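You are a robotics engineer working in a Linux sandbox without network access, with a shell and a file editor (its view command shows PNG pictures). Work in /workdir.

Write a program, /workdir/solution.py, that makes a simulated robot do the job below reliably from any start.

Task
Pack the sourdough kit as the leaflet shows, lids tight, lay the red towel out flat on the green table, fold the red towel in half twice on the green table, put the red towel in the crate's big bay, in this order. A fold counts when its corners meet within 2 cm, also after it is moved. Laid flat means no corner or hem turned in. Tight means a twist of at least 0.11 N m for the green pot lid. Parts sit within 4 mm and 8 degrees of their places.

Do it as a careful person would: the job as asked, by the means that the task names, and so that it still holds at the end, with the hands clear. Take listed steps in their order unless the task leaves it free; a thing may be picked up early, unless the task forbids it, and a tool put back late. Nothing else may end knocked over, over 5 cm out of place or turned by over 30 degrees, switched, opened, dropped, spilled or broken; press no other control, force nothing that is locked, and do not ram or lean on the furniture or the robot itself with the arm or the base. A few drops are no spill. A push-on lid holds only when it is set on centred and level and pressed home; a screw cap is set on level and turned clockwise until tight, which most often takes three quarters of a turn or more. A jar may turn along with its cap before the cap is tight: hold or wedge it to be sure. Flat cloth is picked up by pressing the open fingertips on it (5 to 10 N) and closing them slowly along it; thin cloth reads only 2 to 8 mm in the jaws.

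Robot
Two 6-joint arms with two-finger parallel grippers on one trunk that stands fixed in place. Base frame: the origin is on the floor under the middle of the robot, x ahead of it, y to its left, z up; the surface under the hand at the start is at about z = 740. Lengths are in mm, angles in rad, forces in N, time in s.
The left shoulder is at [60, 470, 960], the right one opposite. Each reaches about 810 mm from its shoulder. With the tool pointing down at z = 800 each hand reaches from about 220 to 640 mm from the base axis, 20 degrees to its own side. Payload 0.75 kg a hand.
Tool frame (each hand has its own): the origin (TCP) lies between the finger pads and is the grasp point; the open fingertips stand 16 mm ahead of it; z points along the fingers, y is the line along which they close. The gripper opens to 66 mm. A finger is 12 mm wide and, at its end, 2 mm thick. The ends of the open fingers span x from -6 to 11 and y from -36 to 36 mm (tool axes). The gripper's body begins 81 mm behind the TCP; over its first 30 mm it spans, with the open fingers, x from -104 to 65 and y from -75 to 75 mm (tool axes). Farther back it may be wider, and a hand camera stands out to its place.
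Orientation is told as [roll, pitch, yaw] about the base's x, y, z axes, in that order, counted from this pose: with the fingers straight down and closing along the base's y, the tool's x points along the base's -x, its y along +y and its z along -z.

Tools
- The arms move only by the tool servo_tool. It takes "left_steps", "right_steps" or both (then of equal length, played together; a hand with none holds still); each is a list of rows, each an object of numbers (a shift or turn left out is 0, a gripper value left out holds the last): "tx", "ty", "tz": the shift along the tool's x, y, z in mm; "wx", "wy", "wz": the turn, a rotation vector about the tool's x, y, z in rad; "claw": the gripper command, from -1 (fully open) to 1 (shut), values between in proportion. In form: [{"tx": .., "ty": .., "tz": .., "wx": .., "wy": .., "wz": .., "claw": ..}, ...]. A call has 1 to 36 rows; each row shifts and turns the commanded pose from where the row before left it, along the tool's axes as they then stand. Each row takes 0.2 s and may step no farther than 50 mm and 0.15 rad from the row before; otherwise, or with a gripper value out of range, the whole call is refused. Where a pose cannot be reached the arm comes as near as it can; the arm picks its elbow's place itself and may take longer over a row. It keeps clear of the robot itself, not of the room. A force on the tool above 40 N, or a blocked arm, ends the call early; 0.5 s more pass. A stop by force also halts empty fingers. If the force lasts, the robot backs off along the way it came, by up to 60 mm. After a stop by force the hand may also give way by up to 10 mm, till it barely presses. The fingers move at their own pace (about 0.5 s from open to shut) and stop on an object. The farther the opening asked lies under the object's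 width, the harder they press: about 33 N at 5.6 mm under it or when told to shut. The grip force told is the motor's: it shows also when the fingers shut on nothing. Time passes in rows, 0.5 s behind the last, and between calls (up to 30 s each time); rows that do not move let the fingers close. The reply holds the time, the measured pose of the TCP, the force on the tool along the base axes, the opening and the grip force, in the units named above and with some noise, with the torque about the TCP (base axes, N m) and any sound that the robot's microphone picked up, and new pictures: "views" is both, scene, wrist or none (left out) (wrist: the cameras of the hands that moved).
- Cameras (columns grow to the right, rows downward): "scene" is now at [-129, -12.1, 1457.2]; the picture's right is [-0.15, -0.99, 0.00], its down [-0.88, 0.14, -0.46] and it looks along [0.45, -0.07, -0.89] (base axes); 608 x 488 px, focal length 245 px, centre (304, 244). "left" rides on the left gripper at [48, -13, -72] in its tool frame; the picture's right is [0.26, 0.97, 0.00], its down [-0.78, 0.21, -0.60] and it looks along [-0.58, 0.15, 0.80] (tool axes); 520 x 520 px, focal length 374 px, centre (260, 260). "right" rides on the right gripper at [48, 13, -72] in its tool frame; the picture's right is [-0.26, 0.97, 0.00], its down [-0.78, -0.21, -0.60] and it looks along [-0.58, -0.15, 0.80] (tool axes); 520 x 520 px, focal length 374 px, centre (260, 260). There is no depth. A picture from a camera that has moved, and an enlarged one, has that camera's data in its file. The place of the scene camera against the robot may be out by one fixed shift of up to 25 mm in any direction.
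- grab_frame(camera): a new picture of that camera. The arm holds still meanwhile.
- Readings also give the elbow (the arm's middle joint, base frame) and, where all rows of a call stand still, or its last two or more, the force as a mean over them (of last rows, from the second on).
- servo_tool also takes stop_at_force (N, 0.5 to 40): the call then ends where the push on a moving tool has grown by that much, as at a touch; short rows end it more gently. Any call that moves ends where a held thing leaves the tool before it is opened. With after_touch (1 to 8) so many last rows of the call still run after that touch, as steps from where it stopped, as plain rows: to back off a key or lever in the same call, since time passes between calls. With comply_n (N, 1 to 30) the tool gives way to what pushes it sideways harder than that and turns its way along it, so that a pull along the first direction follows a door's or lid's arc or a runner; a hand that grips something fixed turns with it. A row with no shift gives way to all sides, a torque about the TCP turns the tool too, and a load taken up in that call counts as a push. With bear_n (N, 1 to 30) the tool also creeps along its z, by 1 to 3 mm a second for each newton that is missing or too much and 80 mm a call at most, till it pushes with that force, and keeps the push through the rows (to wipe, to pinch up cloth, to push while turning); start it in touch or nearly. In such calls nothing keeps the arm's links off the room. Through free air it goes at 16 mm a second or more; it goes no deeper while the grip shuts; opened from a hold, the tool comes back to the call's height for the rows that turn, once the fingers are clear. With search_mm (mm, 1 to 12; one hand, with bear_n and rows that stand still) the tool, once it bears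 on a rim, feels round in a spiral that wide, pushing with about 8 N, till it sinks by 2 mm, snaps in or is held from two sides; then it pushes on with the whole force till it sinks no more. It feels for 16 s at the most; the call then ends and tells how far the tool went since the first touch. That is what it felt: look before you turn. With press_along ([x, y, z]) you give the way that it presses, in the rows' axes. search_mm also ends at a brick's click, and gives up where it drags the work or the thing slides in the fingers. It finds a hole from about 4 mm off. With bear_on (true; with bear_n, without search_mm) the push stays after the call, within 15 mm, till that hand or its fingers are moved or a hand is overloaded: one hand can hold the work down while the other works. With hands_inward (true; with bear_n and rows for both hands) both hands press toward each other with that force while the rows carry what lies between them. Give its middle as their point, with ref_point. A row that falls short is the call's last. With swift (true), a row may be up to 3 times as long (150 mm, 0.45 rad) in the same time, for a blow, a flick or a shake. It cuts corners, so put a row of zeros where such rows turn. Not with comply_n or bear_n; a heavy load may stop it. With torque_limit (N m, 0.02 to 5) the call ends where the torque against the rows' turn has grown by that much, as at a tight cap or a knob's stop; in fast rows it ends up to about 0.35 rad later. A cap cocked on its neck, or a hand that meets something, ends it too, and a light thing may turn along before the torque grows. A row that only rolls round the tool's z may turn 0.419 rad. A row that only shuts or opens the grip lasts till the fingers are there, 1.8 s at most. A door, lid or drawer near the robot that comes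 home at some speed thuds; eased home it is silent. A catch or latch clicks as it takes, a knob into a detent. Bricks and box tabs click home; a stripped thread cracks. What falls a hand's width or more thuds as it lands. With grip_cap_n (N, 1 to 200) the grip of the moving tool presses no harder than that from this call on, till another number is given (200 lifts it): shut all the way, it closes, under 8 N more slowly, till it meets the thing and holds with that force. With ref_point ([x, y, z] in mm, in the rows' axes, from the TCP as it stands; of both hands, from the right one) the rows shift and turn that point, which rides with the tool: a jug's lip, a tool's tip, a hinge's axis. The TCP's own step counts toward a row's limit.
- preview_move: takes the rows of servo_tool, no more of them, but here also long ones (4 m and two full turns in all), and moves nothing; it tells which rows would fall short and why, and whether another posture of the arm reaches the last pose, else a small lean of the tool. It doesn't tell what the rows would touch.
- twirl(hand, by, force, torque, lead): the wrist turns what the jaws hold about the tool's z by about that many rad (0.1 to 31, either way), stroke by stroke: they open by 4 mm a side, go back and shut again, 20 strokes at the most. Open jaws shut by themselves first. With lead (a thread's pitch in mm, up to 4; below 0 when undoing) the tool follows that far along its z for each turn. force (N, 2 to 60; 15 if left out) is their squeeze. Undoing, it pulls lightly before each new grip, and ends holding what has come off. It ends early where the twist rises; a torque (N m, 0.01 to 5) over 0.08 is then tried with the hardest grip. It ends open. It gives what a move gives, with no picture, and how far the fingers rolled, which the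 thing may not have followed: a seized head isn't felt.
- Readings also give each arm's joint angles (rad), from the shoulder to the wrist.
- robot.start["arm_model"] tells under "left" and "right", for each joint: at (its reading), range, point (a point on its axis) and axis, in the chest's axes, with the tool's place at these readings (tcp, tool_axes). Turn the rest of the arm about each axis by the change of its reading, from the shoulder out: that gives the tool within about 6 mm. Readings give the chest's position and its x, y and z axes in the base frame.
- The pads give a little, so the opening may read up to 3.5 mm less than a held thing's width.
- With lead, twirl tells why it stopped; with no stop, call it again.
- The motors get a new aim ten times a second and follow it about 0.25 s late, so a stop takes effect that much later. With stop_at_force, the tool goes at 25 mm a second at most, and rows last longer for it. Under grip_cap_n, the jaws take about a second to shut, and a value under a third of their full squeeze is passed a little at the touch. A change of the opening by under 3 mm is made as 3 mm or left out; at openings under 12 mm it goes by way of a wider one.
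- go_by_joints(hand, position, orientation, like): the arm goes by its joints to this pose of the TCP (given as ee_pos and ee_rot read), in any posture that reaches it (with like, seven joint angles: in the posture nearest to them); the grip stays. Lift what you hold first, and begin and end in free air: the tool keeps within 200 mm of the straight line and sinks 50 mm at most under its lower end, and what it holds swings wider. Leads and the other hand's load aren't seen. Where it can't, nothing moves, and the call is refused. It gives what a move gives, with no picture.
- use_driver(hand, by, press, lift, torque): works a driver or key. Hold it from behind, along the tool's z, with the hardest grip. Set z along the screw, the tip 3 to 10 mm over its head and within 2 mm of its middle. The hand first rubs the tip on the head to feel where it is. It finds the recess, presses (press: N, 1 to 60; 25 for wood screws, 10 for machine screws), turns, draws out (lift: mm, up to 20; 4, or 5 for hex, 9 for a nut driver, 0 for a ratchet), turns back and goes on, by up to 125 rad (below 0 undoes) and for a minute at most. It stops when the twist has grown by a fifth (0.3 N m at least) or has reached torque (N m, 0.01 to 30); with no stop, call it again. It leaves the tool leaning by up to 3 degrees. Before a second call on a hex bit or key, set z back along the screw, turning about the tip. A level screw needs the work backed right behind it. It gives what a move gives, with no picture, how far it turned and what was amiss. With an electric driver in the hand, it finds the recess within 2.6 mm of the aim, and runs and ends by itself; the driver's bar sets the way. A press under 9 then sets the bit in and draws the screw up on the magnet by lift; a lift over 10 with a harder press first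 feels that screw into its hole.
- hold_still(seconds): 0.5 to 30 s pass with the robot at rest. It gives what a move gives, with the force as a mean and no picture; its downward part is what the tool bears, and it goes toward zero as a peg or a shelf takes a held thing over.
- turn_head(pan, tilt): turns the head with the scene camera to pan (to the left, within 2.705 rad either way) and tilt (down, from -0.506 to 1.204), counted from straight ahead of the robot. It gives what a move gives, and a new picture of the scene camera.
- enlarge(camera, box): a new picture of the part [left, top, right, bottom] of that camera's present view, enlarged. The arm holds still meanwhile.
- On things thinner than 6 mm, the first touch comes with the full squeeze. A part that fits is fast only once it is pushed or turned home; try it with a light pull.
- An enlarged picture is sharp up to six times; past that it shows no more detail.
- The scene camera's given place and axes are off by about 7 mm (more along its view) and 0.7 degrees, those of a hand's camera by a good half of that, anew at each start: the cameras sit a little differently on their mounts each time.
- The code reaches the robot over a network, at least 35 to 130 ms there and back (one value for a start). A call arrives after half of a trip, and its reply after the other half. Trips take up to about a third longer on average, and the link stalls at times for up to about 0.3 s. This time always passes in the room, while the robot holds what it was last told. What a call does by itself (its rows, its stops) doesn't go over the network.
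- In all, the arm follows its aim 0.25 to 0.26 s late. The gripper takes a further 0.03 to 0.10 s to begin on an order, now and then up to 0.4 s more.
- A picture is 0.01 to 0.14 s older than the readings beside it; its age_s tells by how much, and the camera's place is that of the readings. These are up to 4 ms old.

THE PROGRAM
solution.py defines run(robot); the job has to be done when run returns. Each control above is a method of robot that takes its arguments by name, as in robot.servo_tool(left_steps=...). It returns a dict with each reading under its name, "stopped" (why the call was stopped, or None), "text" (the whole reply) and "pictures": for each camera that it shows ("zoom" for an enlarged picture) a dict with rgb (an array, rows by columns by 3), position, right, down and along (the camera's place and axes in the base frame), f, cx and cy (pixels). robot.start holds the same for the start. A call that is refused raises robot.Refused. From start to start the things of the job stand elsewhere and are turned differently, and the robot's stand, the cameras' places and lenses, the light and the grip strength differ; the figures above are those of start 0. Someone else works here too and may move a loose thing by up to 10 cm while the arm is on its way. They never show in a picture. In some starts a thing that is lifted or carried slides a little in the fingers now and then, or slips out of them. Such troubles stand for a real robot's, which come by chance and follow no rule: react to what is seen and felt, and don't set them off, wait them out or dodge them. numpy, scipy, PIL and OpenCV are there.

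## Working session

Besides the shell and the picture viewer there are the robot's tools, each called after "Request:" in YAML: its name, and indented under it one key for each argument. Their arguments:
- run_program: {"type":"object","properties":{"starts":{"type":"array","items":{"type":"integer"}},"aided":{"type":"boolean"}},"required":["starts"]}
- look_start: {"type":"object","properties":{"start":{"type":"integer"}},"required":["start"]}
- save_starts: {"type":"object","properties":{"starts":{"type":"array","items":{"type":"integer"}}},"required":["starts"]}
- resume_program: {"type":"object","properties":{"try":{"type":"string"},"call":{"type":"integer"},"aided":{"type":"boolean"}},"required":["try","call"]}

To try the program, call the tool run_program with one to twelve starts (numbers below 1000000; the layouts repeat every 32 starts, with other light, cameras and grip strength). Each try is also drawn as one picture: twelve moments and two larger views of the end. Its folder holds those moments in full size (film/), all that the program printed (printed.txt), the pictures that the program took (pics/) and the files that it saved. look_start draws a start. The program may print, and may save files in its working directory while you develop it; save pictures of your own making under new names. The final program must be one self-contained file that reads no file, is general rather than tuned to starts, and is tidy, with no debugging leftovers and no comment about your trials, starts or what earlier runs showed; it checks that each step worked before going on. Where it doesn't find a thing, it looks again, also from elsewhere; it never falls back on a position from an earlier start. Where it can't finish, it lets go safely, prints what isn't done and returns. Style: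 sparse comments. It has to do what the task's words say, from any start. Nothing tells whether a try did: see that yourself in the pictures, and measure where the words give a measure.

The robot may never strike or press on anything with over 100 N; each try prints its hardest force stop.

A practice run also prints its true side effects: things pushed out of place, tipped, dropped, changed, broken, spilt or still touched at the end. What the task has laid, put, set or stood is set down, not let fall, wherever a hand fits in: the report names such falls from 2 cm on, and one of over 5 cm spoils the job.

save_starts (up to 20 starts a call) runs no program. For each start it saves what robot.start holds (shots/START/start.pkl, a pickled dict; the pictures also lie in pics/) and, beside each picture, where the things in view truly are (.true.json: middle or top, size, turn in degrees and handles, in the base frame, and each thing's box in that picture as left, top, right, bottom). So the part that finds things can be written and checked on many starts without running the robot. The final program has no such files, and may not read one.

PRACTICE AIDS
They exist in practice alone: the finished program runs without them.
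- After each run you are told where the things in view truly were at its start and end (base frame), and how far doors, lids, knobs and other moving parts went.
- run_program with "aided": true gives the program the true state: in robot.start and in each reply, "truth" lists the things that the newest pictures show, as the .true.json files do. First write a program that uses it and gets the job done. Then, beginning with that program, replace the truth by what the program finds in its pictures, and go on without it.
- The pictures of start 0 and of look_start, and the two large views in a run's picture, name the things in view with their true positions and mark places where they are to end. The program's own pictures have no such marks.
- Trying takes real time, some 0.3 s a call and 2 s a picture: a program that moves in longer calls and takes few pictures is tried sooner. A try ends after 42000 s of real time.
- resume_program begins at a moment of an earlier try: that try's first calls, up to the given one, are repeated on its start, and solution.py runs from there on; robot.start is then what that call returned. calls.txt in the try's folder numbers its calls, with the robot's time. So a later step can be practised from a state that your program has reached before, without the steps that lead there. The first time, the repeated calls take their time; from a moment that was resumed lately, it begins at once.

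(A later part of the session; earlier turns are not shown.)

```bash
cd /workdir && cat src/70_towel.py src/90_run.py src/55_plan.py && cat dev/x11.py dev/ident.py
```

```text
# ---------------------------------------------------------------- seeing the towel

LONG, SHORT = 393.0, 353.0
STRIPES = 34.0  # their distance from the long hems
NEAR, FAR = 1, -1
Tip = collections.namedtuple('Tip', 'point out angle hem')


def quadrangle(points):
    """The near right, far right, far left and near left corner, from a line fitted to each side."""
    box = np.c_[cv2.boxPoints(cv2.minAreaRect(np.float32(points[:, :2]))), points[:4, 2]]
    box = box[np.argsort([bearing(corner - box.mean(0)) for corner in box])]
    lines = []
    for a, b in zip(np.roll(box, 1, 0), box):
        along, inward = unit(b - a), np.cross(Z, unit(b - a))
        s, depth = (points - a) @ along, (points - a) @ inward
        near = (np.abs(s / norm(b - a) - 0.5) < 0.38) & (depth < 0.4 * depth.max())
        slope, offset = stats.siegelslopes(depth[near], s[near]) if near.sum() > 20 else (0, 0)
        normal = inward - slope * along
        lines.append(np.r_[normal[:2], -offset - normal @ a])
    meets = np.cross(lines, np.roll(lines, -1, 0))
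    return np.c_[meets[:, :2] / meets[:, 2:], box[:, 2]]


class Outline:
    """The towel's outline in a scene picture, cast on the plane at z, and its pointed places."""

    def __init__(self, view, z=TABLE + 2):
        self.red = red = morph(view.tint('red') > 0.5, cv2.MORPH_OPEN, 1)
        pale = (view.tint('table') < 0.3) & (view.rgb[..., 1] > 0.9 * np.median(view.rgb[..., 1]))
        self.view, self.stripes = view, np.float32(pale & ~red & morph(red, cv2.MORPH_CLOSE, 14))
        patches = blobs(morph(red | (self.stripes > 0), cv2.MORPH_CLOSE, 4), 3000)
        if not patches:
            raise Trouble('the towel is not in view')
        pixels = max(cv2.findContours(np.uint8(patches[0]), cv2.RETR_EXTERNAL, cv2.CHAIN_APPROX_NONE)[0], key=len)
        points = ndimage.gaussian_filter1d(view.onto(pixels[:, 0], z), 1.5, axis=0, mode='wrap')
        run = np.r_[0, np.cumsum(norm(np.diff(points, axis=0), axis=1))]
        self.points = np.stack([np.interp(np.arange(0, run[-1], 2.0), run, column) for column in points.T], 1)
        self.area = cv2.contourArea(np.float32(self.points[:, :2])) / (LONG * SHORT)
        self.corners = quadrangle(self.points)
        self.sides = norm(self.corners - np.roll(self.corners, 1, 0), axis=1)  # near, right, far, left
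        before, after = (unit(np.roll(self.points, 18 * way, 0) - np.roll(self.points, 3 * way, 0)) for way in (1, -1))
        angles = np.arctan2(np.cross(after, before)[:, 2], (before * after).sum(1)) % (2 * np.pi)
        bulge = self.points - ndimage.gaussian_filter1d(self.points, 8, axis=0, mode='wrap')
        height = norm(bulge, axis=1) * (angles < 140 * DEG)
        peaks = (height > 2) & (height == ndimage.maximum_filter1d(height, 25, mode='wrap'))
        self.tips = [self.tip(k, -unit(before[k] + after[k]), angles[k]) for k in np.flatnonzero(peaks)]
        show_outline(view, self)  #DBG

    def tip(self, k, out, angle):
        """The stripes run beside the long hem, so they end in the other edge of a true corner."""
        inside = np.roll(self.points, -k, 0) - 9 * out
        before, after = (sample(self.stripes, self.view.project(inside[way * np.arange(4, 23)])).mean() for way in (-1, 1))
        is_corner = abs(before - after) > 0.15 and 60 * DEG < angle < 125 * DEG
        hem = spin(np.sign(before - after) * 135 * DEG * Z) @ out if is_corner else None
        return Tip(self.points[k] + 1.5 * out, out, angle, hem)

    def extreme(self, way):
        """The tip that sticks out farthest that way."""
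        point = self.points[(self.points @ way).argmax()]
        close = self.points[norm(self.points - point, axis=1) < 45]
        return min([tip for tip in self.tips if norm(tip.point - point) < 25]
                   + [Tip(point, unit(point - close.mean(0)), np.pi, None)], key=lambda tip: tip.angle)

    def trailing(self, arm):
        return self.extreme(unit([-1, 0.45 * arm.sign, 0]))

    def ends(self, edge):
        """The left and the right tip of the near or the far edge."""
        return [self.extreme(unit([-edge, side, 0])) for side in (1, -1)]

    def middles(self):
        """The places on the near, right, far and left side that lie halfway between the very tips of the corners."""
        before, after = (unit(self.corners - np.roll(self.corners, way, 0)) for way in (1, -1))
        tips = np.array([self.points[far > far.max() - 3].mean(0) for far in unit(before + after) @ self.points.T])
        halfway = (tips + np.roll(tips, 1, 0)) / 2
        edge = self.points[cKDTree(self.points).query(halfway, 21)[1]].mean(1)
        return edge + ((halfway - edge) * before).sum(1, keepdims=True) * before

    def has_moved(self, view):
        return (morph(view.tint('red') > 0.5, cv2.MORPH_OPEN, 2) & ~morph(self.red, cv2.MORPH_DILATE, 6)).sum() > 800

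    def stripe_depths(self, left, right):
        """How far the stripes lie behind the edge between the two points, at places along it; 0 where none show."""
        edge = self.points[cKDTree(self.points).query(np.linspace(left, right, 16)[1:-1])[1]]
        depths = np.arange(0, 80, 2.0)
        marks = sample(self.stripes, self.view.project(edge[:, None] + depths[:, None] * np.cross(unit(left - right), Z)))
        return (marks.sum(1) > 3) * (marks @ depths) / (marks.sum(1) + 1e-6)

    def hem(self, edge):
        """The length of that edge, and the depths of the stripes behind it."""
        left, right = (tip.point for tip in self.ends(edge)[::edge])
        return norm(left - right), self.stripe_depths(left, right)

    def lies_open(self):
        """Whether it is spread with a long hem toward the robot, turned in or not."""
        length, depths = self.hem(NEAR)
        return self.area > 0.55 and length > 0.7 * LONG and (depths > 0).mean() > 0.7

    def is_whole(self, edge):
        """Whether that edge is a long hem with both its corners."""
        length, depths = self.hem(edge)
        return (abs(length - LONG) < 18 and (np.abs(depths - STRIPES) < 9).mean() > 0.75
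                and all(tip.angle < 120 * DEG for tip in self.ends(edge)))

    def flaw(self):
        """How far it strays from a four-sided shape."""
        sides = np.vstack([np.linspace(a, b, 30) for a, b in zip(np.roll(self.corners, 1, 0), self.corners)])
        return cKDTree(self.points).query(sides)[0].max()

    def measures(self, width, depth, tolerance):
        return np.abs(self.sides - (width, depth, width, depth)).max() < tolerance

    def is_flat(self):
        return self.measures(LONG, SHORT, 16) and self.flaw() < 15 and self.is_whole(NEAR) and self.is_whole(FAR)
# ---------------------------------------------------------------- the job

PATIENCE = 1500.0  # seconds after which the towel is not begun again


def put_towel_away(scene, packer, folder):
    """Begins again with laying the towel out whenever a later step comes out wrong."""
    with contextlib.suppress(Trouble):
        packer.set_rest_aside()
        folder.hands.level()
    deadline = scene.rig.reply['time_s'] + PATIENCE
    for tries_left in reversed(range(5)):
        try:
            packer.push_crate_aside()
            checkpoint(scene, 'aside')  #DBG
            folder.flatten(deadline)
            checkpoint(scene, 'flat')  #DBG
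            folder.fold_lengthwise()
            checkpoint(scene, 'fold1')  #DBG
            folder.fold_across()
            checkpoint(scene, 'fold2')  #DBG
            scene.survey()
            packer.fetch_crate()
            checkpoint(scene, 'fetched')  #DBG
            return folder.stow()
        except Trouble:
            log('TOWEL TROUBLE', _sys.exc_info()[1])  #DBG
            folder.hands.let_go(scene.rig.arms)
            scene.survey()
            if not tries_left:
                raise


def run(robot):
    rig = Rig(robot)
    scene = Scene(rig)
    packer, folder = Packer(rig, scene), Folder(rig, scene)
    undone = 'the kit is not packed, and the towel is not folded and put away'
    try:
        scene.survey()
        gauge(scene)  #DBG
        scene.calibrate()
        packer.pack()
        checkpoint(scene, 'packed')  #DBG
        undone = 'the towel is not folded and put away'
        put_towel_away(scene, packer, folder)
        print('Done: the kit is packed, and the folded towel lies in the bay.')
    except Trouble as trouble:
        print(f'Not done: {undone} ({trouble}).')
    try:
        packer.let_go()
        packer.put_rest_back()
    except Trouble as trouble:
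        print(f'Not done: tidying up ({trouble}).')
# ---------------------------------------------------------------- keeping clear

PLATE = 200, 833  # front edge and top of the plate that bears the arms
BODY = np.array([[x, y, -81.0] for x in np.linspace(-104, 65, 13) for y in np.linspace(-75, 75, 11)
                 if abs(x) < 50 or abs(y) < 40]
                + [[65, y, z] for z in np.linspace(-72, -150, 6) for y in np.linspace(-45, 45, 7)])


def hand_points(opening):
    fingers = [[x, side * (opening / 2 + y), TIP[2] - d] for d in range(0, 97, 8) for side in (-1, 1)
               for x in np.linspace(-3 - .353 * d, 10 + .196 * d, 3 + d // 30) for y in (.095 * d, 2 + .445 * d)]
    return np.vstack([fingers, BODY])


def reaching(arm, point, R, least=0, toward=None, ease=0.6):
    """The pose with the fingertips at the point and the axes R leant outward by as nearly least degrees as will do."""
    axis, options = np.cross(heading(arm.radial(point) if toward is None else toward), Z), []
    for lean in sorted(range(0, 85, 2), key=lambda lean: abs(lean - least)):
        T = pose(point, spin(lean * DEG * axis) @ R) @ pose(-TIP)
        options.append((arm.strain(T), T))
        if options[-1][0] < ease:
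            break
    return min(options, key=first)[1]


def slanted(T, point):
    """The pose leant a little more about that point of the tool."""
    return pose(carry(T, point), spin(9 * DEG * unit(np.cross(T[:3, 2], Z))) @ T[:3, :3]) @ pose(-point)


class Relief:
    """How high things stand on the table, widened by margins of -1 to 4 cells; the first leaves out the soft towel."""

    def __init__(self, scene, *without):
        hard = TABLE + scene.leaflet
        hard[GRID[..., 0] < PLATE[0]] = PLATE[1]
        for thing in scene.known:
            if thing not in without:
                for corners in thing.corners():
                    corners = carry(thing.T, corners)
                    hard = np.maximum(hard, footprint(corners) * np.float32(corners[:, 2].max()))
        self.rig, self.heights = scene.rig, hard if 'towel' in without else np.maximum(hard, TABLE + scene.towel)
        self.maps = np.array([cv2.erode(hard, disk(1))] + [cv2.dilate(self.heights, disk(margin)) for margin in range(5)])

    def depths(self, points):
        """How deep the points reach into the relief, for each margin."""
        i, j = cells(points).T
        return (self.maps[:, i, j] - points[:, 2]).max(1)

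    def cost(self, arm, T, points, rise=80):
        """How awkward and how tight the pose is; about 40 at the limit of what can be done."""
        strain = max(arm.strain(T), arm.strain(shifted(T, rise * Z)))
        if strain > 1:
            return np.inf
        depths, q = self.depths(carry(T, points)), arm.joints(T)
        return (np.inf if depths[0] > 0 else
                np.clip(depths[1:], 0, 8) @ (6, 2, 1, .5, .3) + 40 * strain ** 3 + 2 * abs(q[3]) + 1.5 * q[5] ** 2)

    def best_pose(self, arm, part, place, hold, play):
        """The cost and the tool pose of the best way to have the part, held so, at that place, with play for the fingers."""
        points, best = hand_points(min(part.girth(hold) + play, OPEN)), (np.inf, None)
        for turn in range(part.turns):
            T = place @ pose(R=spin(2 * np.pi * turn / part.turns * Z)) @ inverse(hold)
            if abs(T[2, 1]) < 0.15:
                cramped = 0 if part.is_round else 100 * max(arm.strain(slanted(T, TIP)) - 0.85, 0)
                best = min(best, (self.cost(arm, T, points) + cramped, T), key=first)
        return best

    def route(self, arm, goal):
        """Up, across over everything and down to the goal."""
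        points, path = hand_points(arm.width), [arm.tool]
        if arm.load:
            points = np.vstack([points] + [carry(arm.hold, corners) for corners in arm.load.corners()])
        top = max(T[2, 3] + self.depths(carry(T, points))[-1] for T in path + arm.path(goal, 60)) + 15
        if not arm.load and norm(arm.miss(goal)[:2]) > 40:
            top = max(top, TABLE + 95)
        for T in [shifted(T, (top - T[2, 3]) * Z) for T in (arm.tool, goal) if T[2, 3] < top] + [goal]:
            path += arm.path(T, start=path[-1])
        return path[1:]

    def travel(self, goals, rest=2):
        for _ in range(3):
            self.rig.follow({arm: self.route(arm, goal) for arm, goal in goals.items()}, rest)
            for arm in goals:
                arm.check_load()
            if all(norm(arm.miss(goal)) < 12 for arm, goal in goals.items()):
                return
        raise Trouble('an arm is held up')
def run(robot):
    _pickle.dump(robot.start, open('start.pkl', 'wb'))
    rig = Rig(robot); s = Scene(rig); p, f = Packer(rig, s), Folder(rig, s)
    DBG.update(cap=165 * 60); real = lambda: _time.time() - DBG['t0']
    try:
        s.survey(); gauge(s); s.calibrate()
        if not attempt(p.pack): attempt(p.let_go); s.parts = list(s.packed)
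        log('PACKED', len(s.packed), 'real %.0f' % real()); checkpoint(s, 'packed')
        for k in range(3):
            log('TOWEL', attempt(lambda: put_towel_away(s, p, f)), 'real %.0f' % real())
            s.survey(); cloth('END')
            for part in s.parts: seated(p, part)
            if real() > DBG['cap'] - 3600: break
        attempt(p.let_go); attempt(p.put_rest_back)
    except Cap: log('CAP')
STARTS = {0: [276, 86, 1070, 399, -216, 1014, -129, -12, 1457, 2449], 1: [464, 369, 983, 349, -44, 1018, -120, 9, 1465, 2760], 2: [364, 205, 1012, 328, -131, 1007, -124, -3, 1461, 2277], 3: [286, 40, 1076, 364, -279, 1003, -117, -4, 1468, 2683], 4: [360, 211, 1012, 268, -109, 1061, -124, 2, 1461, 3103], 5: [352, 22, 950, 356, -361, 1075, -118, -12, 1467, 2854], 6: [362, 673, 1060, 366, -262, 1015, -97, 0, 1494, 2306], 7: [341, 88, 976, 431, -302, 1016, -126, -10, 1460, 2625], 8: [273, 98, 1052, 321, -148, 1007, -107, -12, 1480, 2462], 9: [345, 76, 986, 361, -208, 974, -99, -1, 1490, 2478], 10: [386, 229, 1038, 342, -86, 1009, -102, 14, 1486, 2717], 11: [463, 304, 974, 328, -130, 982, -105, 1, 1482, 2279], 12: [344, 79, 994, 315, -160, 1040, -124, 0, 1461, 3038], 13: [342, 87, 979, 352, -225, 1047, -102, 7, 1486, 2351], 14: [356, 218, 1011, 343, -79, 1014, -108, 1, 1478, 2718], 15: [395, 604, 939, 393, -444, 1049, -110, -17, 1477, 2284], 16: [437, 310, 1022, 345, -68, 994, -104, 6, 1484, 2966], 17: [354, 221, 1026, 278, -76, 1057, -121, -8, 1464, 2345], 18: [311, 169, 1058, 329, -129, 1042, -101, -6, 1488, 2460], 19: [396, 275, 1057, 346, -62, 990, -112, 8, 1474, 2687], 20: [341, 91, 1030, 348, -230, 1018, -126, -9, 1460, 2306], 21: [348, 62, 1017, 470, -360, 1015, -116, -14, 1470, 2711], 22: [286, 40, 1057, 402, -298, 1053, -122, -8, 1462, 3007], 23: [265, 118, 1081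, 373, -186, 996, -123, -5, 1462, 2447], 24: [408, 221, 993, 347, -55, 1012, -129, 7, 1457, 2292], 25: [353, 223, 1067, 347, -55, 983, -110, 6, 1475, 2681], 26: [418, 261, 979, 286, -23, 1074, -126, -2, 1459, 2288], 27: [347, 66, 1024, 404, -225, 997, -104, -16, 1485, 2374], 28: [328, 132, 1035, 270, -103, 1060, -101, -2, 1488, 2865], 29: [304, 740, 1062, 324, -140, 1045, -102, 4, 1486, 2436], 30: [328, 135, 1040, 332, -120, 1045, -110, -2, 1476, 3028], 31: [286, 44, 1074, 433, -404, 1079, -119, -13, 1466, 2389]}
def identify(s):
    v = list(s['left_ee_pos']) + list(s['right_ee_pos']) + list(s['pictures']['scene']['position']) + [10 * s['pictures']['scene']['f']]
    return min(STARTS, key=lambda i: norm(np.subtract(STARTS[i], v)))
class Cap(BaseException): pass
_record = record
def record(*a):
    _record(*a)
    if _time.time() - DBG['t0'] > DBG.get('cap', 1e9): raise Cap
import traceback as _tb
def attempt(step):
    try: step(); return True
    except Exception: log('EXCEPTION', _tb.format_exc())
_take = Packer.take
def take(self, arm, part, hold):
    ok = _take(self, arm, part, hold)
    where, lean, side = DBG.get('drops', {}).get(part.name, (None,) * 3)
    if ok and where and side in ('', arm.side):
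        del DBG['drops'][part.name]; s = self.scene
        at = {'table': arm.tip * (1, 1, 0) + TABLE * Z, 'free': next(self.free_spots(Relief(s, part), 60), pose(arm.tip * (1, 1, 0) + TABLE * Z))[:3, 3], 'towel': GRID[s.towel > 0].mean(0) + 30 * Z, 'bay': carry(s.crate.T, 20 * Y), 'deck': carry(s.crate.T, [35, -125, 40])}[where]
        T = reaching(arm, at + 95 * Z, downward(arm.radial(at)), min(180 - tilt(hold) / DEG + lean, 60))
        Relief(s, part).travel({arm: T})
        log('DROP', part.name, where, 'tilt %.0f' % (tilt(arm.tool @ arm.hold) / DEG))
        arm.grip(OPEN); arm.go(shifted(arm.tool, 30 * Z)); arm.grip(0); arm.check_load()
    return ok
Packer.take = take
```

```bash
cd /workdir && cat src/40_rig.py && cat dev/dbg.py && cat dev/t57.py
```

```text
# ---------------------------------------------------------------- the robot

OPEN = 66.0
TIP = np.array([3.4, 0, 15.7])
PAD = np.array([2.6, 0, 11.7])
FIXED = spread(0, 0, 0, 0, 0, 0)
STIFFNESS = np.array([345, 345, 345, 200, 200, 200]) * 1000.0
ROW_KEYS = ('tx', 'ty', 'tz', 'wx', 'wy', 'wz')


class Arm:
    """One arm. Poses are true ones: the errors of its readings are learnt from its camera."""

    def __init__(self, rig, side):
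        self.rig, self.side = rig, side
        self.shoulder = np.array(rig.reply['arm_model'][side]['point'][1]) + np.round(rig.reply['chest position'])
        self.sign = np.sign(self.shoulder[1])
        self.errors = np.zeros(18)  # joint zeros, twist of the base, twist of the tool
        self.doubt = np.diag(np.r_[(DEG * np.array([1, .3, .4, 2.5, 2, 2.5])) ** 2,
                                   np.diag(spread(15, 15, 2, .15, .15, .1)), np.diag(spread(.8, .7, .5, .25, .3, .1))])
        self.mount = inverse(self.reading) @ camera_pose(rig.reply['pictures'][side])
        self.slack = np.zeros(6)
        self.command = pose(self.compensated(self.angles)[:3, 3], downward(0))
        self.bias = np.zeros(6)
        self.aim = self.load = self.hold = None

    @property
    def reading(self):
        R = Rotation.from_euler('xyz', self.rig.reply[self.side + '_ee_rot']).as_matrix()
        return pose(self.rig.reply[self.side + '_ee_pos'], R @ downward(0))

    @property
    def angles(self):
        return backward(self.shoulder, self.reading)

    @property
    def width(self):
        return self.rig.reply[self.side + '_grip_width']

    @property
    def tool(self):
        return self.true(self.angles, self.errors)

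    @property
    def tip(self):
        return carry(self.tool, TIP)

    def frames(self, errors):
        return nudged(pose(self.shoulder), errors[6:12]), nudged(pose(), errors[12:])

    def true(self, q, errors):
        base, tool = self.frames(errors)
        return base @ forward(0 * Z, q + errors[:6])[0] @ tool

    def joints(self, T):
        base, tool = self.frames(self.errors)
        return backward(0 * Z, inverse(base) @ T @ inverse(tool)) - self.errors[:6]

    def strain(self, T):
        """0 where the arm reaches the pose with ease, 1 at its limits."""
        w = wrist(T) - self.shoulder - self.errors[6:9]
        if norm(w) > REACH:
            return (norm(w) - REACH) / 40 + 1
        q = self.joints(T)
        return max(0, (norm(w) - REACH) / 40 + 1, (220 - norm(w[:2])) / 70, (0.55 - q[4]) / 0.33, (q[4] - 1.9) / 0.25,
                   (abs(q[5]) - 2.5) / 0.45, (abs(q[3]) - 2.4) / 0.5, (q[1] - 1.1) / 0.11)

    def radial(self, point):
        return bearing(point[:2] - self.shoulder[:2])

    def compensated(self, q):
        """The command under which the joints come to rest at q, given their sag and friction."""
        load = weight_moments(q)
        friction = np.array([4.0, 3.6 + 1.15 * abs(load[1]), 7.0, 2.2, 1.8, 5.0])
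        return forward(self.shoulder, q + (friction * self.slack - 2.9 * load) / 1000)[0]

    def path(self, goal, speed=210.0, start=None, least=1):
        start = self.tool if start is None else start
        qa, qb = self.joints(start), self.joints(goal)
        a, b = start[:3, 3], goal[:3, 3]
        halfway = self.true((qa + qb) / 2, self.errors)
        turn = norm(gap(start, halfway)[3:]) + norm(gap(halfway, goal)[3:])
        count = int(np.ceil(max(norm(b - a) / (0.2 * speed), turn / 0.11, np.abs(qb - qa).max() / 0.2, least)))
        strides = np.ones(count) if count < 2 else np.r_[0.5, np.ones(count - 1), 0.6, 0.2]
        return [pose(a + s * (b - a), self.true(qa + s * (qb - qa), self.errors)[:3, :3])
                for s in np.cumsum(strides) / strides.sum()]

    def row(self, command):
        step = gap(pose(), inverse(self.command) @ command)
        step /= max(1, norm(step[:3]) / 49.5, norm(step[3:]) / 0.149)
        self.command = self.command @ nudged(pose(), step)
        return dict(zip(ROW_KEYS, map(float, step)))

    def rows(self, path):
        rows, last = [], self.angles
        for T in path:
            q = self.joints(T)
            self.slack = np.clip(self.slack + (q - last) / 0.004, -1, 1)
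            rows.append(self.row(nudged(self.compensated(q), self.bias)))
            last = q
        return rows

    def resync(self):
        self.command, self.bias = self.reading, np.zeros(6)

    def go(self, *goals, **options):
        return self.rig.go(*[{self: goal} for goal in goals], **options)

    def miss(self, goal, point=TIP):
        return carry(self.tool, point) - carry(goal, point)

    def nudge(self, by, point=TIP):
        """A small shift of a point of the tool. The wrist, whose joints stick least, makes most of it."""
        centre = wrist(self.command)
        lever = carry(self.command, point) - centre
        turn = 0.7 * np.cross(lever, by * (1, 1, 0)) / (lever @ lever)
        command = pose(centre + by - np.cross(turn, lever), spin(turn) @ self.command[:3, :3]) @ pose(LINKS[4])
        self.act([self.row(command)])

    def lower(self, goal, point=TIP, stride=3.0, push=6.0, gate=np.inf):
        """Sinks to the goal in short steered steps, or till the command is ahead by push; returns the height left.

        Above the height gate only friction holds it up, and just there it sinks slowly unless it is well centred."""
        lag, behind, miss = 0.0, 0.0, self.miss(goal, point)
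        while miss[2] > 0.7 and lag <= push and behind < 24:
            slow = gate < miss[2] < gate + 6 and norm(miss[:2]) > 1.0
            down = 1.2 if slow else min(stride, miss[2] + 0.5)
            self.nudge(np.r_[-0.6 * np.clip(miss[:2], -4, 4), -down], point)
            height, miss = miss[2], self.miss(goal, point)
            short = down - (height - miss[2])
            lag, behind = max(0.85 * lag + short, 0) * (miss[2] < gate), behind + short
            log('     lower', miss, '%.1f %.1f' % (lag, behind))  #DBG
        return miss[2]

    def pressing(self, force, start):
        """The command, past the pose start, under which the joints push straight down."""
        q = self.joints(start)
        return self.true(q - force * forward(0 * Z, q)[1][2] / STIFFNESS, self.errors)

    def press(self, force, start):
        return self.rig.follow({self: self.path(self.pressing(force, start), 80, self.aim)}, touching=True)

    def roll(self, angle, step=0.14, **options):
        """Turns the last joint alone."""
        count = int(np.ceil(abs(angle) / step))
        self.command = self.command @ pose(R=spin(angle * Z))
        return self.act([{'wz': float(angle / count)}] * count, **options)

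    def grip(self, opening, steps=1, **options):
        claws = 1 - 2 * np.linspace(self.width, opening, steps + 1)[1:] / OPEN
        return self.act([{'claw': float(np.clip(claw, -1, 1))} for claw in claws], **options)

    def check_load(self):
        if self.load and self.width < max(self.load.girth(self.hold) - 12, 0.8):
            part, self.load = self.load, None
            part.T = None
            raise Trouble(f'the {part.name} slipped out of the fingers')

    def act(self, rows, **options):
        reply = self.rig.call('servo_tool', **{self.side + '_steps': rows}, **options)
        if 'bear_n' in options or reply['stopped']:
            self.resync()
        return reply

    def picture(self):
        """What the hand's camera sees, placed in the tool frame."""
        shot = self.rig.call('grab_frame', camera=self.side)['pictures'][self.side]
        return View(shot['rgb'], self.mount, shot['f'], (shot['cx'], shot['cy']))

    def find_mount(self, views):
        """Places the camera by the outline of the open fingers, against the brightest of all the backgrounds."""
        view = View(np.max([view.rgb for view in views], 0), self.mount, views[0].f, views[0].centre + 0.5)
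        fingers = Fingers(self.width)
        slide(view, fingers, [pose()], np.array(list(itertools.product(range(-12, 13), repeat=3))))
        view.T, fingers.T = inverse(fingers.T) @ view.T, pose()
        align(view, {fingers: FIXED}, (), spread(5, 4, 5, .3, .3, .3), (4, 3, 2, 2), self.mount, any_edge=True)
        log('  mount', self.side, '%.2f' % align(view, {fingers: FIXED}, reaches=(2,), any_edge=True)[0][fingers], tw(gap(self.mount, view.T)))  #DBG
        self.mount = view.T

    def correct_roll(self, angle):
        """The fingers are rolled by that much more about the tool's x than was thought; the camera is not."""
        self.errors[15] += angle
        self.mount = pose(R=spin(-angle * X)) @ self.mount

    def camera_model(self):
        """The camera's pose, and how it changes with the errors."""
        q = self.angles
        T = self.true(q, self.errors) @ self.mount
        return T, np.array([gap(T, self.true(q, self.errors + 1e-5 * e) @ self.mount) for e in np.eye(18)]).T * 1e5


class Rig:
    """The robot: both arms and the scene camera."""

    def __init__(self, robot):
        self.robot, self.reply = robot, robot.start
        self.left, self.right = Arm(self, 'left'), Arm(self, 'right')
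        self.arms = self.left, self.right
        self.head, self.sounds = None, ''

    def call(self, name, **arguments):
        try:
            reply = getattr(self.robot, name)(**arguments)
        except self.robot.Refused as refusal:
            for arm in self.arms:
                arm.resync()
            raise Trouble(f'a call was refused: {refusal}') from None
        record(name, arguments, reply)  #DBG
        self.sounds += str(reply.get('heard', ''))
        if 'left_ee_pos' in reply:
            self.reply = reply
        return reply

    def play(self, rows, **options):
        """Plays the arms' rows together; tells whether they ran to their end."""
        reply = self.call('servo_tool', **{arm.side + '_steps': rows[arm] for arm in rows}, **options)
        if reply['stopped'] or any('out of reach' in key for key in reply):
            for arm in rows:
                arm.resync()
            return False
        return True

    def follow(self, paths, rest=0, touching=False, **options):
        count = max(map(len, paths.values())) + rest
        for arm, path in paths.items():
            arm.aim = path[-1]
        rows = {arm: arm.rows(path + path[-1:] * (count - len(path))) for arm, path in paths.items()}
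        if not all(self.play({arm: rows[arm][at:at + 36] for arm in paths}, **options) for at in range(0, count, 36)):
            return False
        if not touching:
            for arm in paths:
                arm.bias = gap(arm.compensated(arm.angles), arm.command)
        return True

    def go(self, *legs, speed=210.0, **options):
        """Moves the arms in step through the legs, each of which gives a pose for every arm that moves."""
        paths = {arm: [arm.tool] for arm in legs[0]}
        for leg in legs:
            count = max(len(arm.path(goal, speed, paths[arm][-1])) for arm, goal in leg.items())
            for arm, goal in leg.items():
                paths[arm] += arm.path(goal, speed, paths[arm][-1], max(count - 2, 1))
        return self.follow({arm: path[1:] for arm, path in paths.items()}, **options)

    def park(self, arms=None):
        paths = {}
        for arm in arms or self.arms:
            goal = pose([290, arm.sign * 620, 1000], downward(0))
            if norm(gap(arm.tool, goal)[:3]) > 40:
                raised = shifted(arm.tool, max(900 - arm.tool[2, 3], 0) * Z)
                paths[arm] = arm.path(raised) + arm.path(goal, start=raised)
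        if paths:
            self.follow(paths)

    def face(self, pan, tilt):
        self.call('turn_head', pan=pan, tilt=tilt)
        self.call('hold_still', seconds=0.5)
        shot = self.call('grab_frame', camera='scene')['pictures']['scene']
        self.head = View(shot['rgb'], camera_pose(shot), shot['f'], (shot['cx'], shot['cy']))

    def overview(self, points, f):
        """An enlarged scene picture of focal length f, tiled so as to cover the points."""
        size = self.head.size
        pixels = np.clip(self.head.project(points), 0, size)
        tile = size * self.head.f / f
        counts = np.minimum(np.ceil(np.ptp(pixels, axis=0) / tile - 0.02), size // tile).astype(int)
        corner = np.clip((pixels.min(0) + pixels.max(0) - counts * tile) / 2, 0, size - counts * tile)
        shots = [[self.call('enlarge', camera='scene', box=np.r_[corner + tile * (i, j), corner + tile * (i + 1, j + 1)]
                            .tolist())['pictures']['zoom'] for i in range(counts[0])] for j in range(counts[1])]
        shot = shots[0][0]
        return View(np.vstack([np.hstack([shot['rgb'] for shot in row]) for row in shots]),
                    self.head.T, shot['f'], (shot['cx'], shot['cy']))
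def draw(view, things, others=(), scale=1):
    I = cv2.resize(np.uint8(view.rgb[..., ::-1] * (0.6 + 0.4 * view.clear[..., None])), None, fx=scale, fy=scale, interpolation=cv2.INTER_CUBIC)
    for t in things:
        if t.T is None: continue
        P, u, n = trace(view, t, others)
        if len(P) < 2: continue
        o, s = probe(view, t.tint, u, n, 2)
        for a, oo, ss in zip(u, o, s):
            cv2.circle(I, tuple(int(x) for x in ((a + .5) * scale - .5) * 16), 14, (255, 255, 0) if ss > .3 and abs(oo) < 1.5 else (0, 0, 255), -1, cv2.LINE_AA, 4)
    return I


import sys as _sys, pickle as _pickle, time as _time, os as _os
np.set_printoptions(precision=1, suppress=True, linewidth=220)
DBG = {'n': 0, 'truth': {}, 't': 0, 'out': None, 'log': None, 'offline': False, 't0': _time.time()}
TRUE_NAMES = {'crate': 'sourdough kit crate', 'green pot': 'starter pot', 'yellow pot': 'flour pot', 'purple pot': 'seed pot', 'blue pot': 'salt pot', 'brush': 'round flour brush',
              'scraper': 'small bowl scraper', 'green lid': 'green pot lid', 'yellow lid': 'yellow pot lid', 'purple lid': 'purple pot lid', 'blue lid': 'blue pot lid'}
def tw(g): return g * [1, 1, 1, 1 / DEG, 1 / DEG, 1 / DEG]
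def log(*a):
    if DBG['offline']: return print(*a)
    if DBG['out'] is None: DBG['out'] = open('out.txt', 'w', buffering=1)
    print(f"{DBG['n']} {DBG['t']:.0f}s", *a, file=DBG['out'])
def record(name, k, r):
    DBG['n'] += 1; DBG['t'] = r.get('time_s', DBG['t'])
    for t in r.get('truth') or []: DBG['truth'][t['name']] = t
    if DBG['offline']: return
    if DBG['log'] is None: DBG['log'] = open('log.pkl', 'wb')
    _pickle.dump((name, k, {a: b for a, b in r.items() if a != 'pictures'}, _time.time() - DBG['t0']), DBG['log']); DBG['log'].flush()
    odd = {a: b for a, b in r.items() if not a.startswith(('left_', 'right_', 'chest', 'head')) and 'joints allow' not in a and 'times; it has' not in a and a != 'taken' and not a.startswith(('stops so', 'stopped in')) and a not in ('pictures', 'text', 'truth', 'time_s') and b is not None}
    if odd: log('  !', name, odd)
def show(tag, view, things=(), others=()):
    if not DBG['offline']: cv2.imwrite(f"d{DBG['n']:04d}_{tag}.jpg", draw(view, things, others))
def truth(thing, raw=False):
    t = DBG['truth'].get(TRUE_NAMES.get(thing.name, thing.name))
    if raw: return log('  RAW', t)
    if t and thing.T is not None:
        log('  TRUE', thing.name, t['centre'], 'tilt', t['tilt'], 'yaw', t['yaw'], 'est-true', thing.middle - t['centre'] - DBG.get('gauge', 0), 'tilt %.1f' % (tilt(thing.T) / DEG), 'yaw %.1f' % (bearing(thing.T[:3, 0]) / DEG), {k: v for k, v in t.items() if k not in ('name', 'centre', 'size', 'yaw', 'tilt', 'foot_top_z')})
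def gauge(scene):
    t = DBG['truth'].get('green table')
    if t: DBG['gauge'] = scene.table.foot - t['top']; log('gauge', DBG['gauge'])
def seated(packer, part):
    t = DBG['truth'].get(TRUE_NAMES.get(part.name, part.name)); c = DBG['truth'].get('sourdough kit crate')
    if t and c:
        C = standing(c['centre'], bearing(packer.scene.crate.T[:3, 0]))
        log('  SEAT', part.name, np.array(t['centre']) - carry(C @ part.seat, part.height / 2 * Z), 'tilt', t['tilt'], 'yaw', t['yaw'], 'z', t['foot_top_z'], 'crate', c['centre'][:2], c['yaw'], 'F', packer.rig.reply['right_ft_force'])
def snap(rig, tag, cams=()):
    if DBG['offline']: return
    u = rig.head.project(np.array([470, 60, 830.]))
    rgb = rig.call('enlarge', camera='scene', box=[u[0] - 115, u[1] - 92, u[0] + 115, u[1] + 92])['pictures']['zoom']['rgb']
    cv2.imwrite(f"s{DBG['n']:04d}_{tag}.jpg", np.asarray(rgb)[..., ::-1])
    cloth(tag)
    for c in cams:
        cv2.imwrite(f"s{DBG['n']:04d}_{tag}_{c}.jpg", np.asarray(rig.call('grab_frame', camera=c)['pictures'][c]['rgb'])[..., ::-1])
def cloth(tag=''):
    t = DBG['truth'].get('red towel')
    if t: log('  CLOTH', tag, np.int32(t['own_corners']).tolist(), t['lies_open'], t['top_z'], {k: v for k, v in t.items() if k not in ('name', 'centre', 'corners', 'own_corners', 'lies_open', 'top_z', 'box')})
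def show_outline(view, o):
    if DBG['offline']: return
    I = np.uint8(view.rgb[..., ::-1]).copy()
    for p in view.project(o.points[::3]): cv2.circle(I, tuple(map(int, p)), 1, (255, 255, 0), -1)
    for t in o.tips:
        a, b = view.project(np.array([t.point, t.point + 25 * t.out]))
        cv2.line(I, tuple(map(int, a)), tuple(map(int, b)), (0, 255, 255), 2); cv2.putText(I, '%.0f' % (t.angle / DEG), tuple(map(int, b)), 0, .7, (0, 255, 255), 2)
        if t.hem is not None: cv2.line(I, tuple(map(int, a)), tuple(map(int, view.project(t.point + 45 * t.hem))), (255, 0, 0), 3)
    I = cv2.copyMakeBorder(I, 0, 0, 0, max(660 - I.shape[1], 0), 0)
    x = int(np.clip(view.project(o.points).mean(0)[0] - 330, 0, I.shape[1] - 660))
    cv2.imwrite(f"s{DBG['n']:04d}_look.jpg", I[:, x:x + 660])
    log('  look', 'area %.3f flaw %.1f' % (o.area, o.flaw()), o.sides, np.int32(o.corners[:, :2]).tolist(), [(np.int32(t.point[:2]).tolist(), int(t.angle / DEG)) for t in o.tips]); cloth()
    _pickle.dump((cv2.imencode('.png', np.uint8(view.rgb + .5))[1], view.T, view.f, view.centre + .5, DBG['truth'].get('red towel'), DBG.get('gauge')), open(f"v{DBG['n']:04d}.pkl", 'wb'))
def checkpoint(scene, tag, **more):
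    rig = scene.rig
    st = dict(arms=[{k: v for k, v in vars(a).items() if k not in ('rig', 'load')} for a in rig.arms], head=(rig.head.T, rig.head.f, rig.head.centre + .5, rig.head.size),
              things={t.name: t.T for t in [scene.table, scene.crate, scene.rest] + scene.parts}, packed=[t.name for t in scene.packed], towel=scene.towel, leaflet=scene.leaflet, more=more, gauge=DBG.get('gauge', 0))
    _pickle.dump(st, open(f"ck_{DBG['n']:04d}_{tag}.pkl", 'wb')); log('CHECKPOINT', tag)
def restore(robot):
    import base64, zlib
    S = _pickle.loads(zlib.decompress(base64.b64decode(STATE)))
    now = robot.hold_still(seconds=0.5)['time_s']; st = S[min(S, key=lambda t: abs(t + 0.7 - now))]; log('RESUME', st['more']['name'], now)
    rig = Rig.__new__(Rig); rig.robot, rig.reply, rig.sounds = robot, robot.start, ''
    rig.arms = rig.left, rig.right = Arm.__new__(Arm), Arm.__new__(Arm)
    for a, d in zip(rig.arms, st['arms']): vars(a).update(d, rig=rig, load=None)
    T, f, c, size = st['head']; rig.head = View(np.zeros((size[1], size[0], 3)), T, f, c)
    rig.call('hold_still', seconds=0.5)
    s = Scene(rig)
    for t in [s.table, s.crate, s.rest] + s.parts: t.T = st['things'][t.name]
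    s.packed = [t for t in s.parts if t.name in st['packed']]; s.towel, s.leaflet = st['towel'], st['leaflet']; DBG['gauge'] = st['gauge']
    return rig, s, st['more']
import glob,re,os,sys,numpy as np
np.set_printoptions(precision=0,suppress=True,linewidth=200)
for d in sorted(sum([glob.glob('runs/%s_start*'%p) for p in sys.argv[1:]],[])):
    f=d+'/out.txt'
    if not os.path.exists(f): continue
    last=None; look=None; order=None
    for l in open(f):
        if ' look ' in l: look=l
        if ' pinch ' in l: pin=l
        if 'CLOTH' not in l: continue
        tag=l.split('CLOTH')[1].split('[[')[0].strip(); C=np.array(eval(l[l.index('[['):l.index(']]')+2]),float)
        if np.ptp(C,axis=0).max()>75 or (last is not None and np.abs(C-last).max()<2): continue
        last=C; a=np.radians(-15); o=C.mean(0); extra=''
        if not tag:
            Q=np.array(eval(look[look.index('[['):look.index(']]')+2]),float); v=Q[2]-Q[3]+Q[1]-Q[0]; a=np.arctan2(v[1],v[0]); o=np.r_[Q[3],0]; extra=look.split('look')[1].split('[[')[0]
        R=np.array([[np.cos(a),np.sin(a)],[-np.sin(a),np.cos(a)]]); P=(C-o)[:,:2]@R.T
        print(d[5:],l.split()[0],'%-6s'%tag,'along',P[:,0],'lat',P[:,1],'z',C[:,2]-740,'max %.0f'%np.linalg.norm(C[:,None]-C,axis=2).max(),'top',l.split(']]')[1].split()[1],extra)
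```

```bash
cd /workdir && python3 dev/t57.py '031' | cut -c1-190; cat seg.sh; cat strip.py
```

```text
031_start34 1097 lifted along [ 20.  -2. -10.  -9.] lat [-9. -4.  3. 10.] z [63. 57. 57. 60.] max 35 top 998.0 
031_start34 1101 hung   along [ 23.   0. -11. -13.] lat [ 2. -8. -2.  9.] z [22. 15. 13. 22.] max 37 top 955.0 
031_start34 1103 laid   along [  8.   6.  -2. -12.] lat [11. -6. -8.  2.] z [4. 1. 1. 1.] max 23 top 772.0 
031_start34 1108        along [183. 187. 178. 166.] lat [25.  7.  4. 13.] z [4. 1. 1. 1.] max 22 top 767.0  area 0.257 flaw 19.6 [169.1 206.8 194.5 193.4] 
031_start34 1117        along [185. 189. 181. 168.] lat [27.  8.  6. 14.] z [4. 2. 1. 1.] max 22 top 767.0  area 0.256 flaw 18.8 [169.2 207.7 192.8 191. ] 
031_start34 1124 ploughed along [ 1.  0.  2. -3.] lat [13. -6. -8.  1.] z [8. 3. 1. 1.] max 22 top 771.0 
031_start34 1130 ploughed along [  6.   7.   0. -13.] lat [11. -6. -7.  2.] z [5. 2. 1. 1.] max 21 top 767.0 
031_start34 1135        along [184. 188. 181. 168.] lat [26.  8.  6. 14.] z [2. 1. 1. 1.] max 21 top 767.0  area 0.255 flaw 18.6 [170.2 206.7 191.6 191.5] 
031_start34 1177 hung   along [ 18.   5.   5. -27.] lat [16. -4. -6. -5.] z [23. 18. 12. 34.] max 51 top 954.0 
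031_start34 1179 laid   along [  4.  11.  13. -28.] lat [ 14.  -1.  -2. -10.] z [9. 7. 6. 6.] max 42 top 775.0 
031_start34 1190        along [197. 202. 205. 163.] lat [12. -2. -4.  5.] z [8. 7. 6. 6.] max 43 top 776.0  area 0.259 flaw 19.5 [185.9 196.1 177.8 205.1] 
031_start34 1199        along [197. 208. 209. 166.] lat [13. -2. -4.  6.] z [8. 7. 6. 6.] max 44 top 776.0  area 0.257 flaw 17.4 [184.9 192.7 177.7 208.6] 
031_start34 1206 ploughed along [  0.   6.  11. -17.] lat [11. -3. -3. -4.] z [18.  7.  6.  8.] max 28 top 776.0 
031_start34 1212 ploughed along [ -3.  10.  14. -22.] lat [ 2. -0.  0. -2.] z [ 6. 11.  9.  7.] max 37 top 776.0 
031_start34 1217        along [184. 198. 200. 164.] lat [ 1. -2. -6.  6.] z [6. 7. 6. 6.] max 38 top 776.0  area 0.253 flaw 18.8 [186.1 194.7 174.7 202.4] 
031_start34 1314        along [178. 195. 196. 157.] lat [ 6.  2. -2. 12.] z [6. 7. 6. 6.] max 41 top 777.0  area 0.266 flaw 21.3 [194.1 195.2 181.2 207.3] 
031_start44 825 lifted along [-13. -17.  22.   8.] lat [  8.  21. -21.  -7.] z [54. 57. 59. 56.] max 58 top 991.0 
031_start44 829 hung   along [ -8. -32.  30.  10.] lat [-2. -0.  1.  2.] z [11. 19. 19. 14.] max 62 top 951.0 
031_start44 831 laid   along [  6. -32.  14.  12.] lat [-3. -6.  6.  3.] z [1. 1. 7. 1.] max 47 top 766.0 
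031_start44 836        along [205. 166. 199. 211.] lat [-3. -8. 18.  3.] z [1. 1. 7. 1.] max 46 top 768.0  area 0.266 flaw 15.0 [178.6 200.1 189.9 204.5] 
031_start44 844        along [209. 170. 202. 215.] lat [-0. -5. 21.  5.] z [1. 1. 7. 1.] max 46 top 768.0  area 0.264 flaw 15.2 [177.5 197.9 189.6 205.9] 
031_start44 850 ploughed along [  9. -23.   7.   7.] lat [-5. -9. 15. -1.] z [ 1.  1. 13.  1.] max 40 top 767.0 
031_start44 856 ploughed along [  9. -29.   4.  16.] lat [-5. -9. 15. -1.] z [1. 1. 6. 3.] max 45 top 767.0 
031_start44 861        along [207. 170. 201. 214.] lat [-1. -6. 20.  3.] z [1. 1. 3. 1.] max 45 top 767.0  area 0.262 flaw 15.6 [178.9 199.5 188.  203.6] 
031_start48 1057 lifted along [  5.  18. -14.  -9.] lat [ -9. -22.  21.  10.] z [56. 64. 62. 63.] max 53 top 996.0 
031_start48 1062 hung   along [ 17.  19. -25. -10.] lat [-7.  1.  3.  3.] z [15. 23. 18. 23.] max 44 top 952.0 
031_start48 1064 laid   along [ 11.  16. -20.  -8.] lat [-3. -2.  5. -1.] z [2. 2. 1. 3.] max 37 top 770.0 
031_start48 1069        along [192. 192. 161. 174.] lat [-22. -21. -10. -16.] z [3. 5. 1. 3.] max 33 top 772.0  area 0.252 flaw 12.2 [174.1 192.9 188.6 193.5] 
031_start48 1077        along [195. 196. 166. 178.] lat [-20. -21.  -9. -14.] z [2. 3. 1. 3.] max 32 top 773.0  area 0.250 flaw 12.8 [174.5 190.8 186.7 193.1] 
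031_start48 1083 ploughed along [ 3.  3. -6.  1.] lat [-4. -6.  8.  1.] z [2. 7. 1. 4.] max 18 top 773.0 
031_start48 1089 ploughed along [ 10.  10. -16.  -5.] lat [-4. -2.  4.  2.] z [1. 3. 1. 2.] max 27 top 773.0 
031_start48 1094        along [195. 194. 167. 178.] lat [-20. -19. -12. -16.] z [1. 2. 1. 3.] max 29 top 773.0  area 0.248 flaw 7.9 [180.2 192.6 181.4 188.6] 
031_start48 1134 hung   along [ 20.  25. -28. -17.] lat [ -0.   8. -10.   2.] z [19. 30. 23. 32.] max 57 top 960.0 
031_start48 1136 laid   along [  8.   7.  -6. -10.] lat [-1. -1. -3.  5.] z [ 8. 10.  6.  9.] max 19 top 780.0 
031_start48 1147        along [195. 194. 181. 179.] lat [-22. -20. -11.  -6.] z [11. 12.  6.  9.] max 23 top 760.0  area 0.261 flaw 10.0 [177.5 196.2 187.1 203.2] 
031_start48 1155 ploughed along [ 4.  2. -0. -6.] lat [-5. -7.  5.  6.] z [ 7. 13.  6.  9.] max 15 top 771.0 
031_start48 1161 ploughed along [ 9.  7. -7. -9.] lat [-3. -2.  2.  3.] z [21. 23.  6. 11.] max 22 top 768.0 
031_start48 1166        along [193. 192. 178. 177.] lat [-24. -22. -13.  -9.] z [ 9. 11.  6.  8.] max 22 top 761.0  area 0.258 flaw 12.1 [176.8 196.2 186.5 200.7] 
031_start48 1259        along [194. 190. 178. 178.] lat [-23. -22. -11.  -7.] z [10. 12.  6.  8.] max 23 top 761.0  area 0.267 flaw 12.8 [182.4 194.4 189.1 206.1] 
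031_start50 1011 lifted along [ -2. -28.  20.   9.] lat [  7.  20. -17. -10.] z [49. 56. 55. 51.] max 61 top 994.0 
031_start50 1016 hung   along [-10. -29.  25.  14.] lat [ 2. -3.  0.  0.] z [ 7. 14. 13.  9.] max 54 top 950.0 
031_start50 1018 laid   along [  6. -29.  14.  10.] lat [  2. -10.   7.   2.] z [1. 1. 7. 2.] max 47 top 769.0 
031_start50 1023        along [216. 181. 218. 219.] lat [-14. -27.  -8. -14.] z [1. 1. 9. 2.] max 42 top 770.0  area 0.254 flaw 11.4 [175.8 195.6 186.  201. ] 
031_start50 1032        along [216. 182. 219. 219.] lat [-12. -26.  -6. -12.] z [ 1.  1. 10.  2.] max 43 top 771.0  area 0.251 flaw 11.7 [175.4 196.1 185.2 194.9] 
031_start50 1039 ploughed along [  7. -15.   6.   2.] lat [  2. -11.   8.   2.] z [ 1.  1. 10.  3.] max 30 top 771.0 
031_start50 1045 ploughed along [  7. -26.  11.   9.] lat [  1. -10.   6.   3.] z [1. 1. 9. 2.] max 41 top 771.0 
031_start50 1050        along [216. 184. 218. 219.] lat [-12. -25.  -6. -11.] z [ 1.  1. 10.  2.] max 40 top 771.0  area 0.250 flaw 11.1 [176.8 195.4 181.8 197.4] 
031_start50 1112 hung   along [-16. -14.  22.   8.] lat [ -5. -20.  18.   8.] z [14. 52. 19. 17.] max 62 top 947.0 
031_start50 1114 laid   along [  3. -16.   6.   7.] lat [  9. -17.   5.   3.] z [ 6.  6. 16.  8.] max 32 top 771.0 
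031_start50 1125        along [200. 171. 199. 201.] lat [ -9. -21. -16. -19.] z [ 6.  6. 18.  7.] max 32 top 765.0  area 0.265 flaw 5.8 [168.5 207.9 196.8 196.3] 
031_start50 1134        along [197. 172. 195. 196.] lat [ -9. -21. -17. -18.] z [ 6.  6. 19.  8.] max 28 top 765.0  area 0.263 flaw 5.6 [167.8 208.6 196.6 193. ] 
031_start50 1141 ploughed along [ 1. -7.  3.  3.] lat [ 8. -9.  2. -1.] z [ 8.  6. 10.  8.] max 19 top 770.0 
031_start50 1147 ploughed along [  2. -13.   4.   7.] lat [  9. -17.   4.   3.] z [ 6.  6. 18.  7.] max 30 top 765.0 
031_start50 1152        along [196. 169. 198. 197.] lat [-10. -27. -17. -18.] z [ 7.  6. 21.  8.] max 34 top 765.0  area 0.260 flaw 8.3 [167.7 208.7 195.  193.6] 
031_start50 1355        along [195. 166. 196. 196.] lat [ -8. -21. -15. -16.] z [ 6.  6. 19.  7.] max 33 top 765.0  area 0.273 flaw 6.3 [176.1 213.6 196.1 196.4] 
031_start55 922 lifted along [-10. -10.   6.  15.] lat [ 12.   4.  -3. -12.] z [56. 52. 55. 72.] max 38 top 993.0 
031_start55 927 hung   along [-19.  -8.   5.  22.] lat [ 4. -5.  1.  0.] z [22. 12. 13. 31.] max 43 top 952.0 
031_start55 929 laid   along [-23.   8.  12.   3.] lat [ 5. -9. -0.  4.] z [1. 2. 5. 7.] max 36 top 766.0 
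031_start55 934        along [187. 217. 222. 214.] lat [ -4. -18. -14.  -9.] z [1. 3. 5. 7.] max 37 top 765.0  area 0.260 flaw 8.4 [177.8 202.6 176.2 205.8] 
031_start55 942        along [190. 220. 225. 216.] lat [ -0. -16. -11.  -6.] z [1. 3. 5. 9.] max 37 top 766.0  area 0.257 flaw 8.1 [176.3 202.  175.2 202.9] 
031_start55 948 ploughed along [-12.   5.   4.   3.] lat [ 7. -7. -2.  3.] z [1. 2. 5. 6.] max 22 top 768.0 
031_start55 954 ploughed along [-21.   7.  11.   4.] lat [ 9. -8. -3.  2.] z [1. 4. 7. 7.] max 35 top 766.0 
# seg.sh run_start from to [width]
grep -vE "lower|  find" runs/$1/out.txt | awk -v a=$2 -v b=$3 '$1+0>=a && $1+0<=b' | sed "s/  */ /g; s/\.0\([],]\)/\1/g; s/'//g; s/ {}//" | cut -c1-${4:-200}
import sys,cv2,numpy as np,os
# strip.py cols width files...
cols,w=int(sys.argv[1]),int(sys.argv[2]); h=int(w*.78); T=[]
for f in sys.argv[3:]:
    I=cv2.imread(f); k=min(w/I.shape[1],h/I.shape[0]); I=cv2.resize(I,None,fx=k,fy=k,interpolation=cv2.INTER_AREA)[:h,:w]
    I=cv2.copyMakeBorder(I,0,h-I.shape[0],0,w-I.shape[1],0); cv2.putText(I,f.split('start')[-1][:-4].replace('/s0',' '),(2,12),0,.42,(255,255,255),1); T.append(I)
T+=[0*T[0]]*(-len(T)%cols)
cv2.imwrite('/workdir/v/a.png',np.vstack([np.hstack(T[i:i+cols]) for i in range(0,len(T),cols)]))
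```

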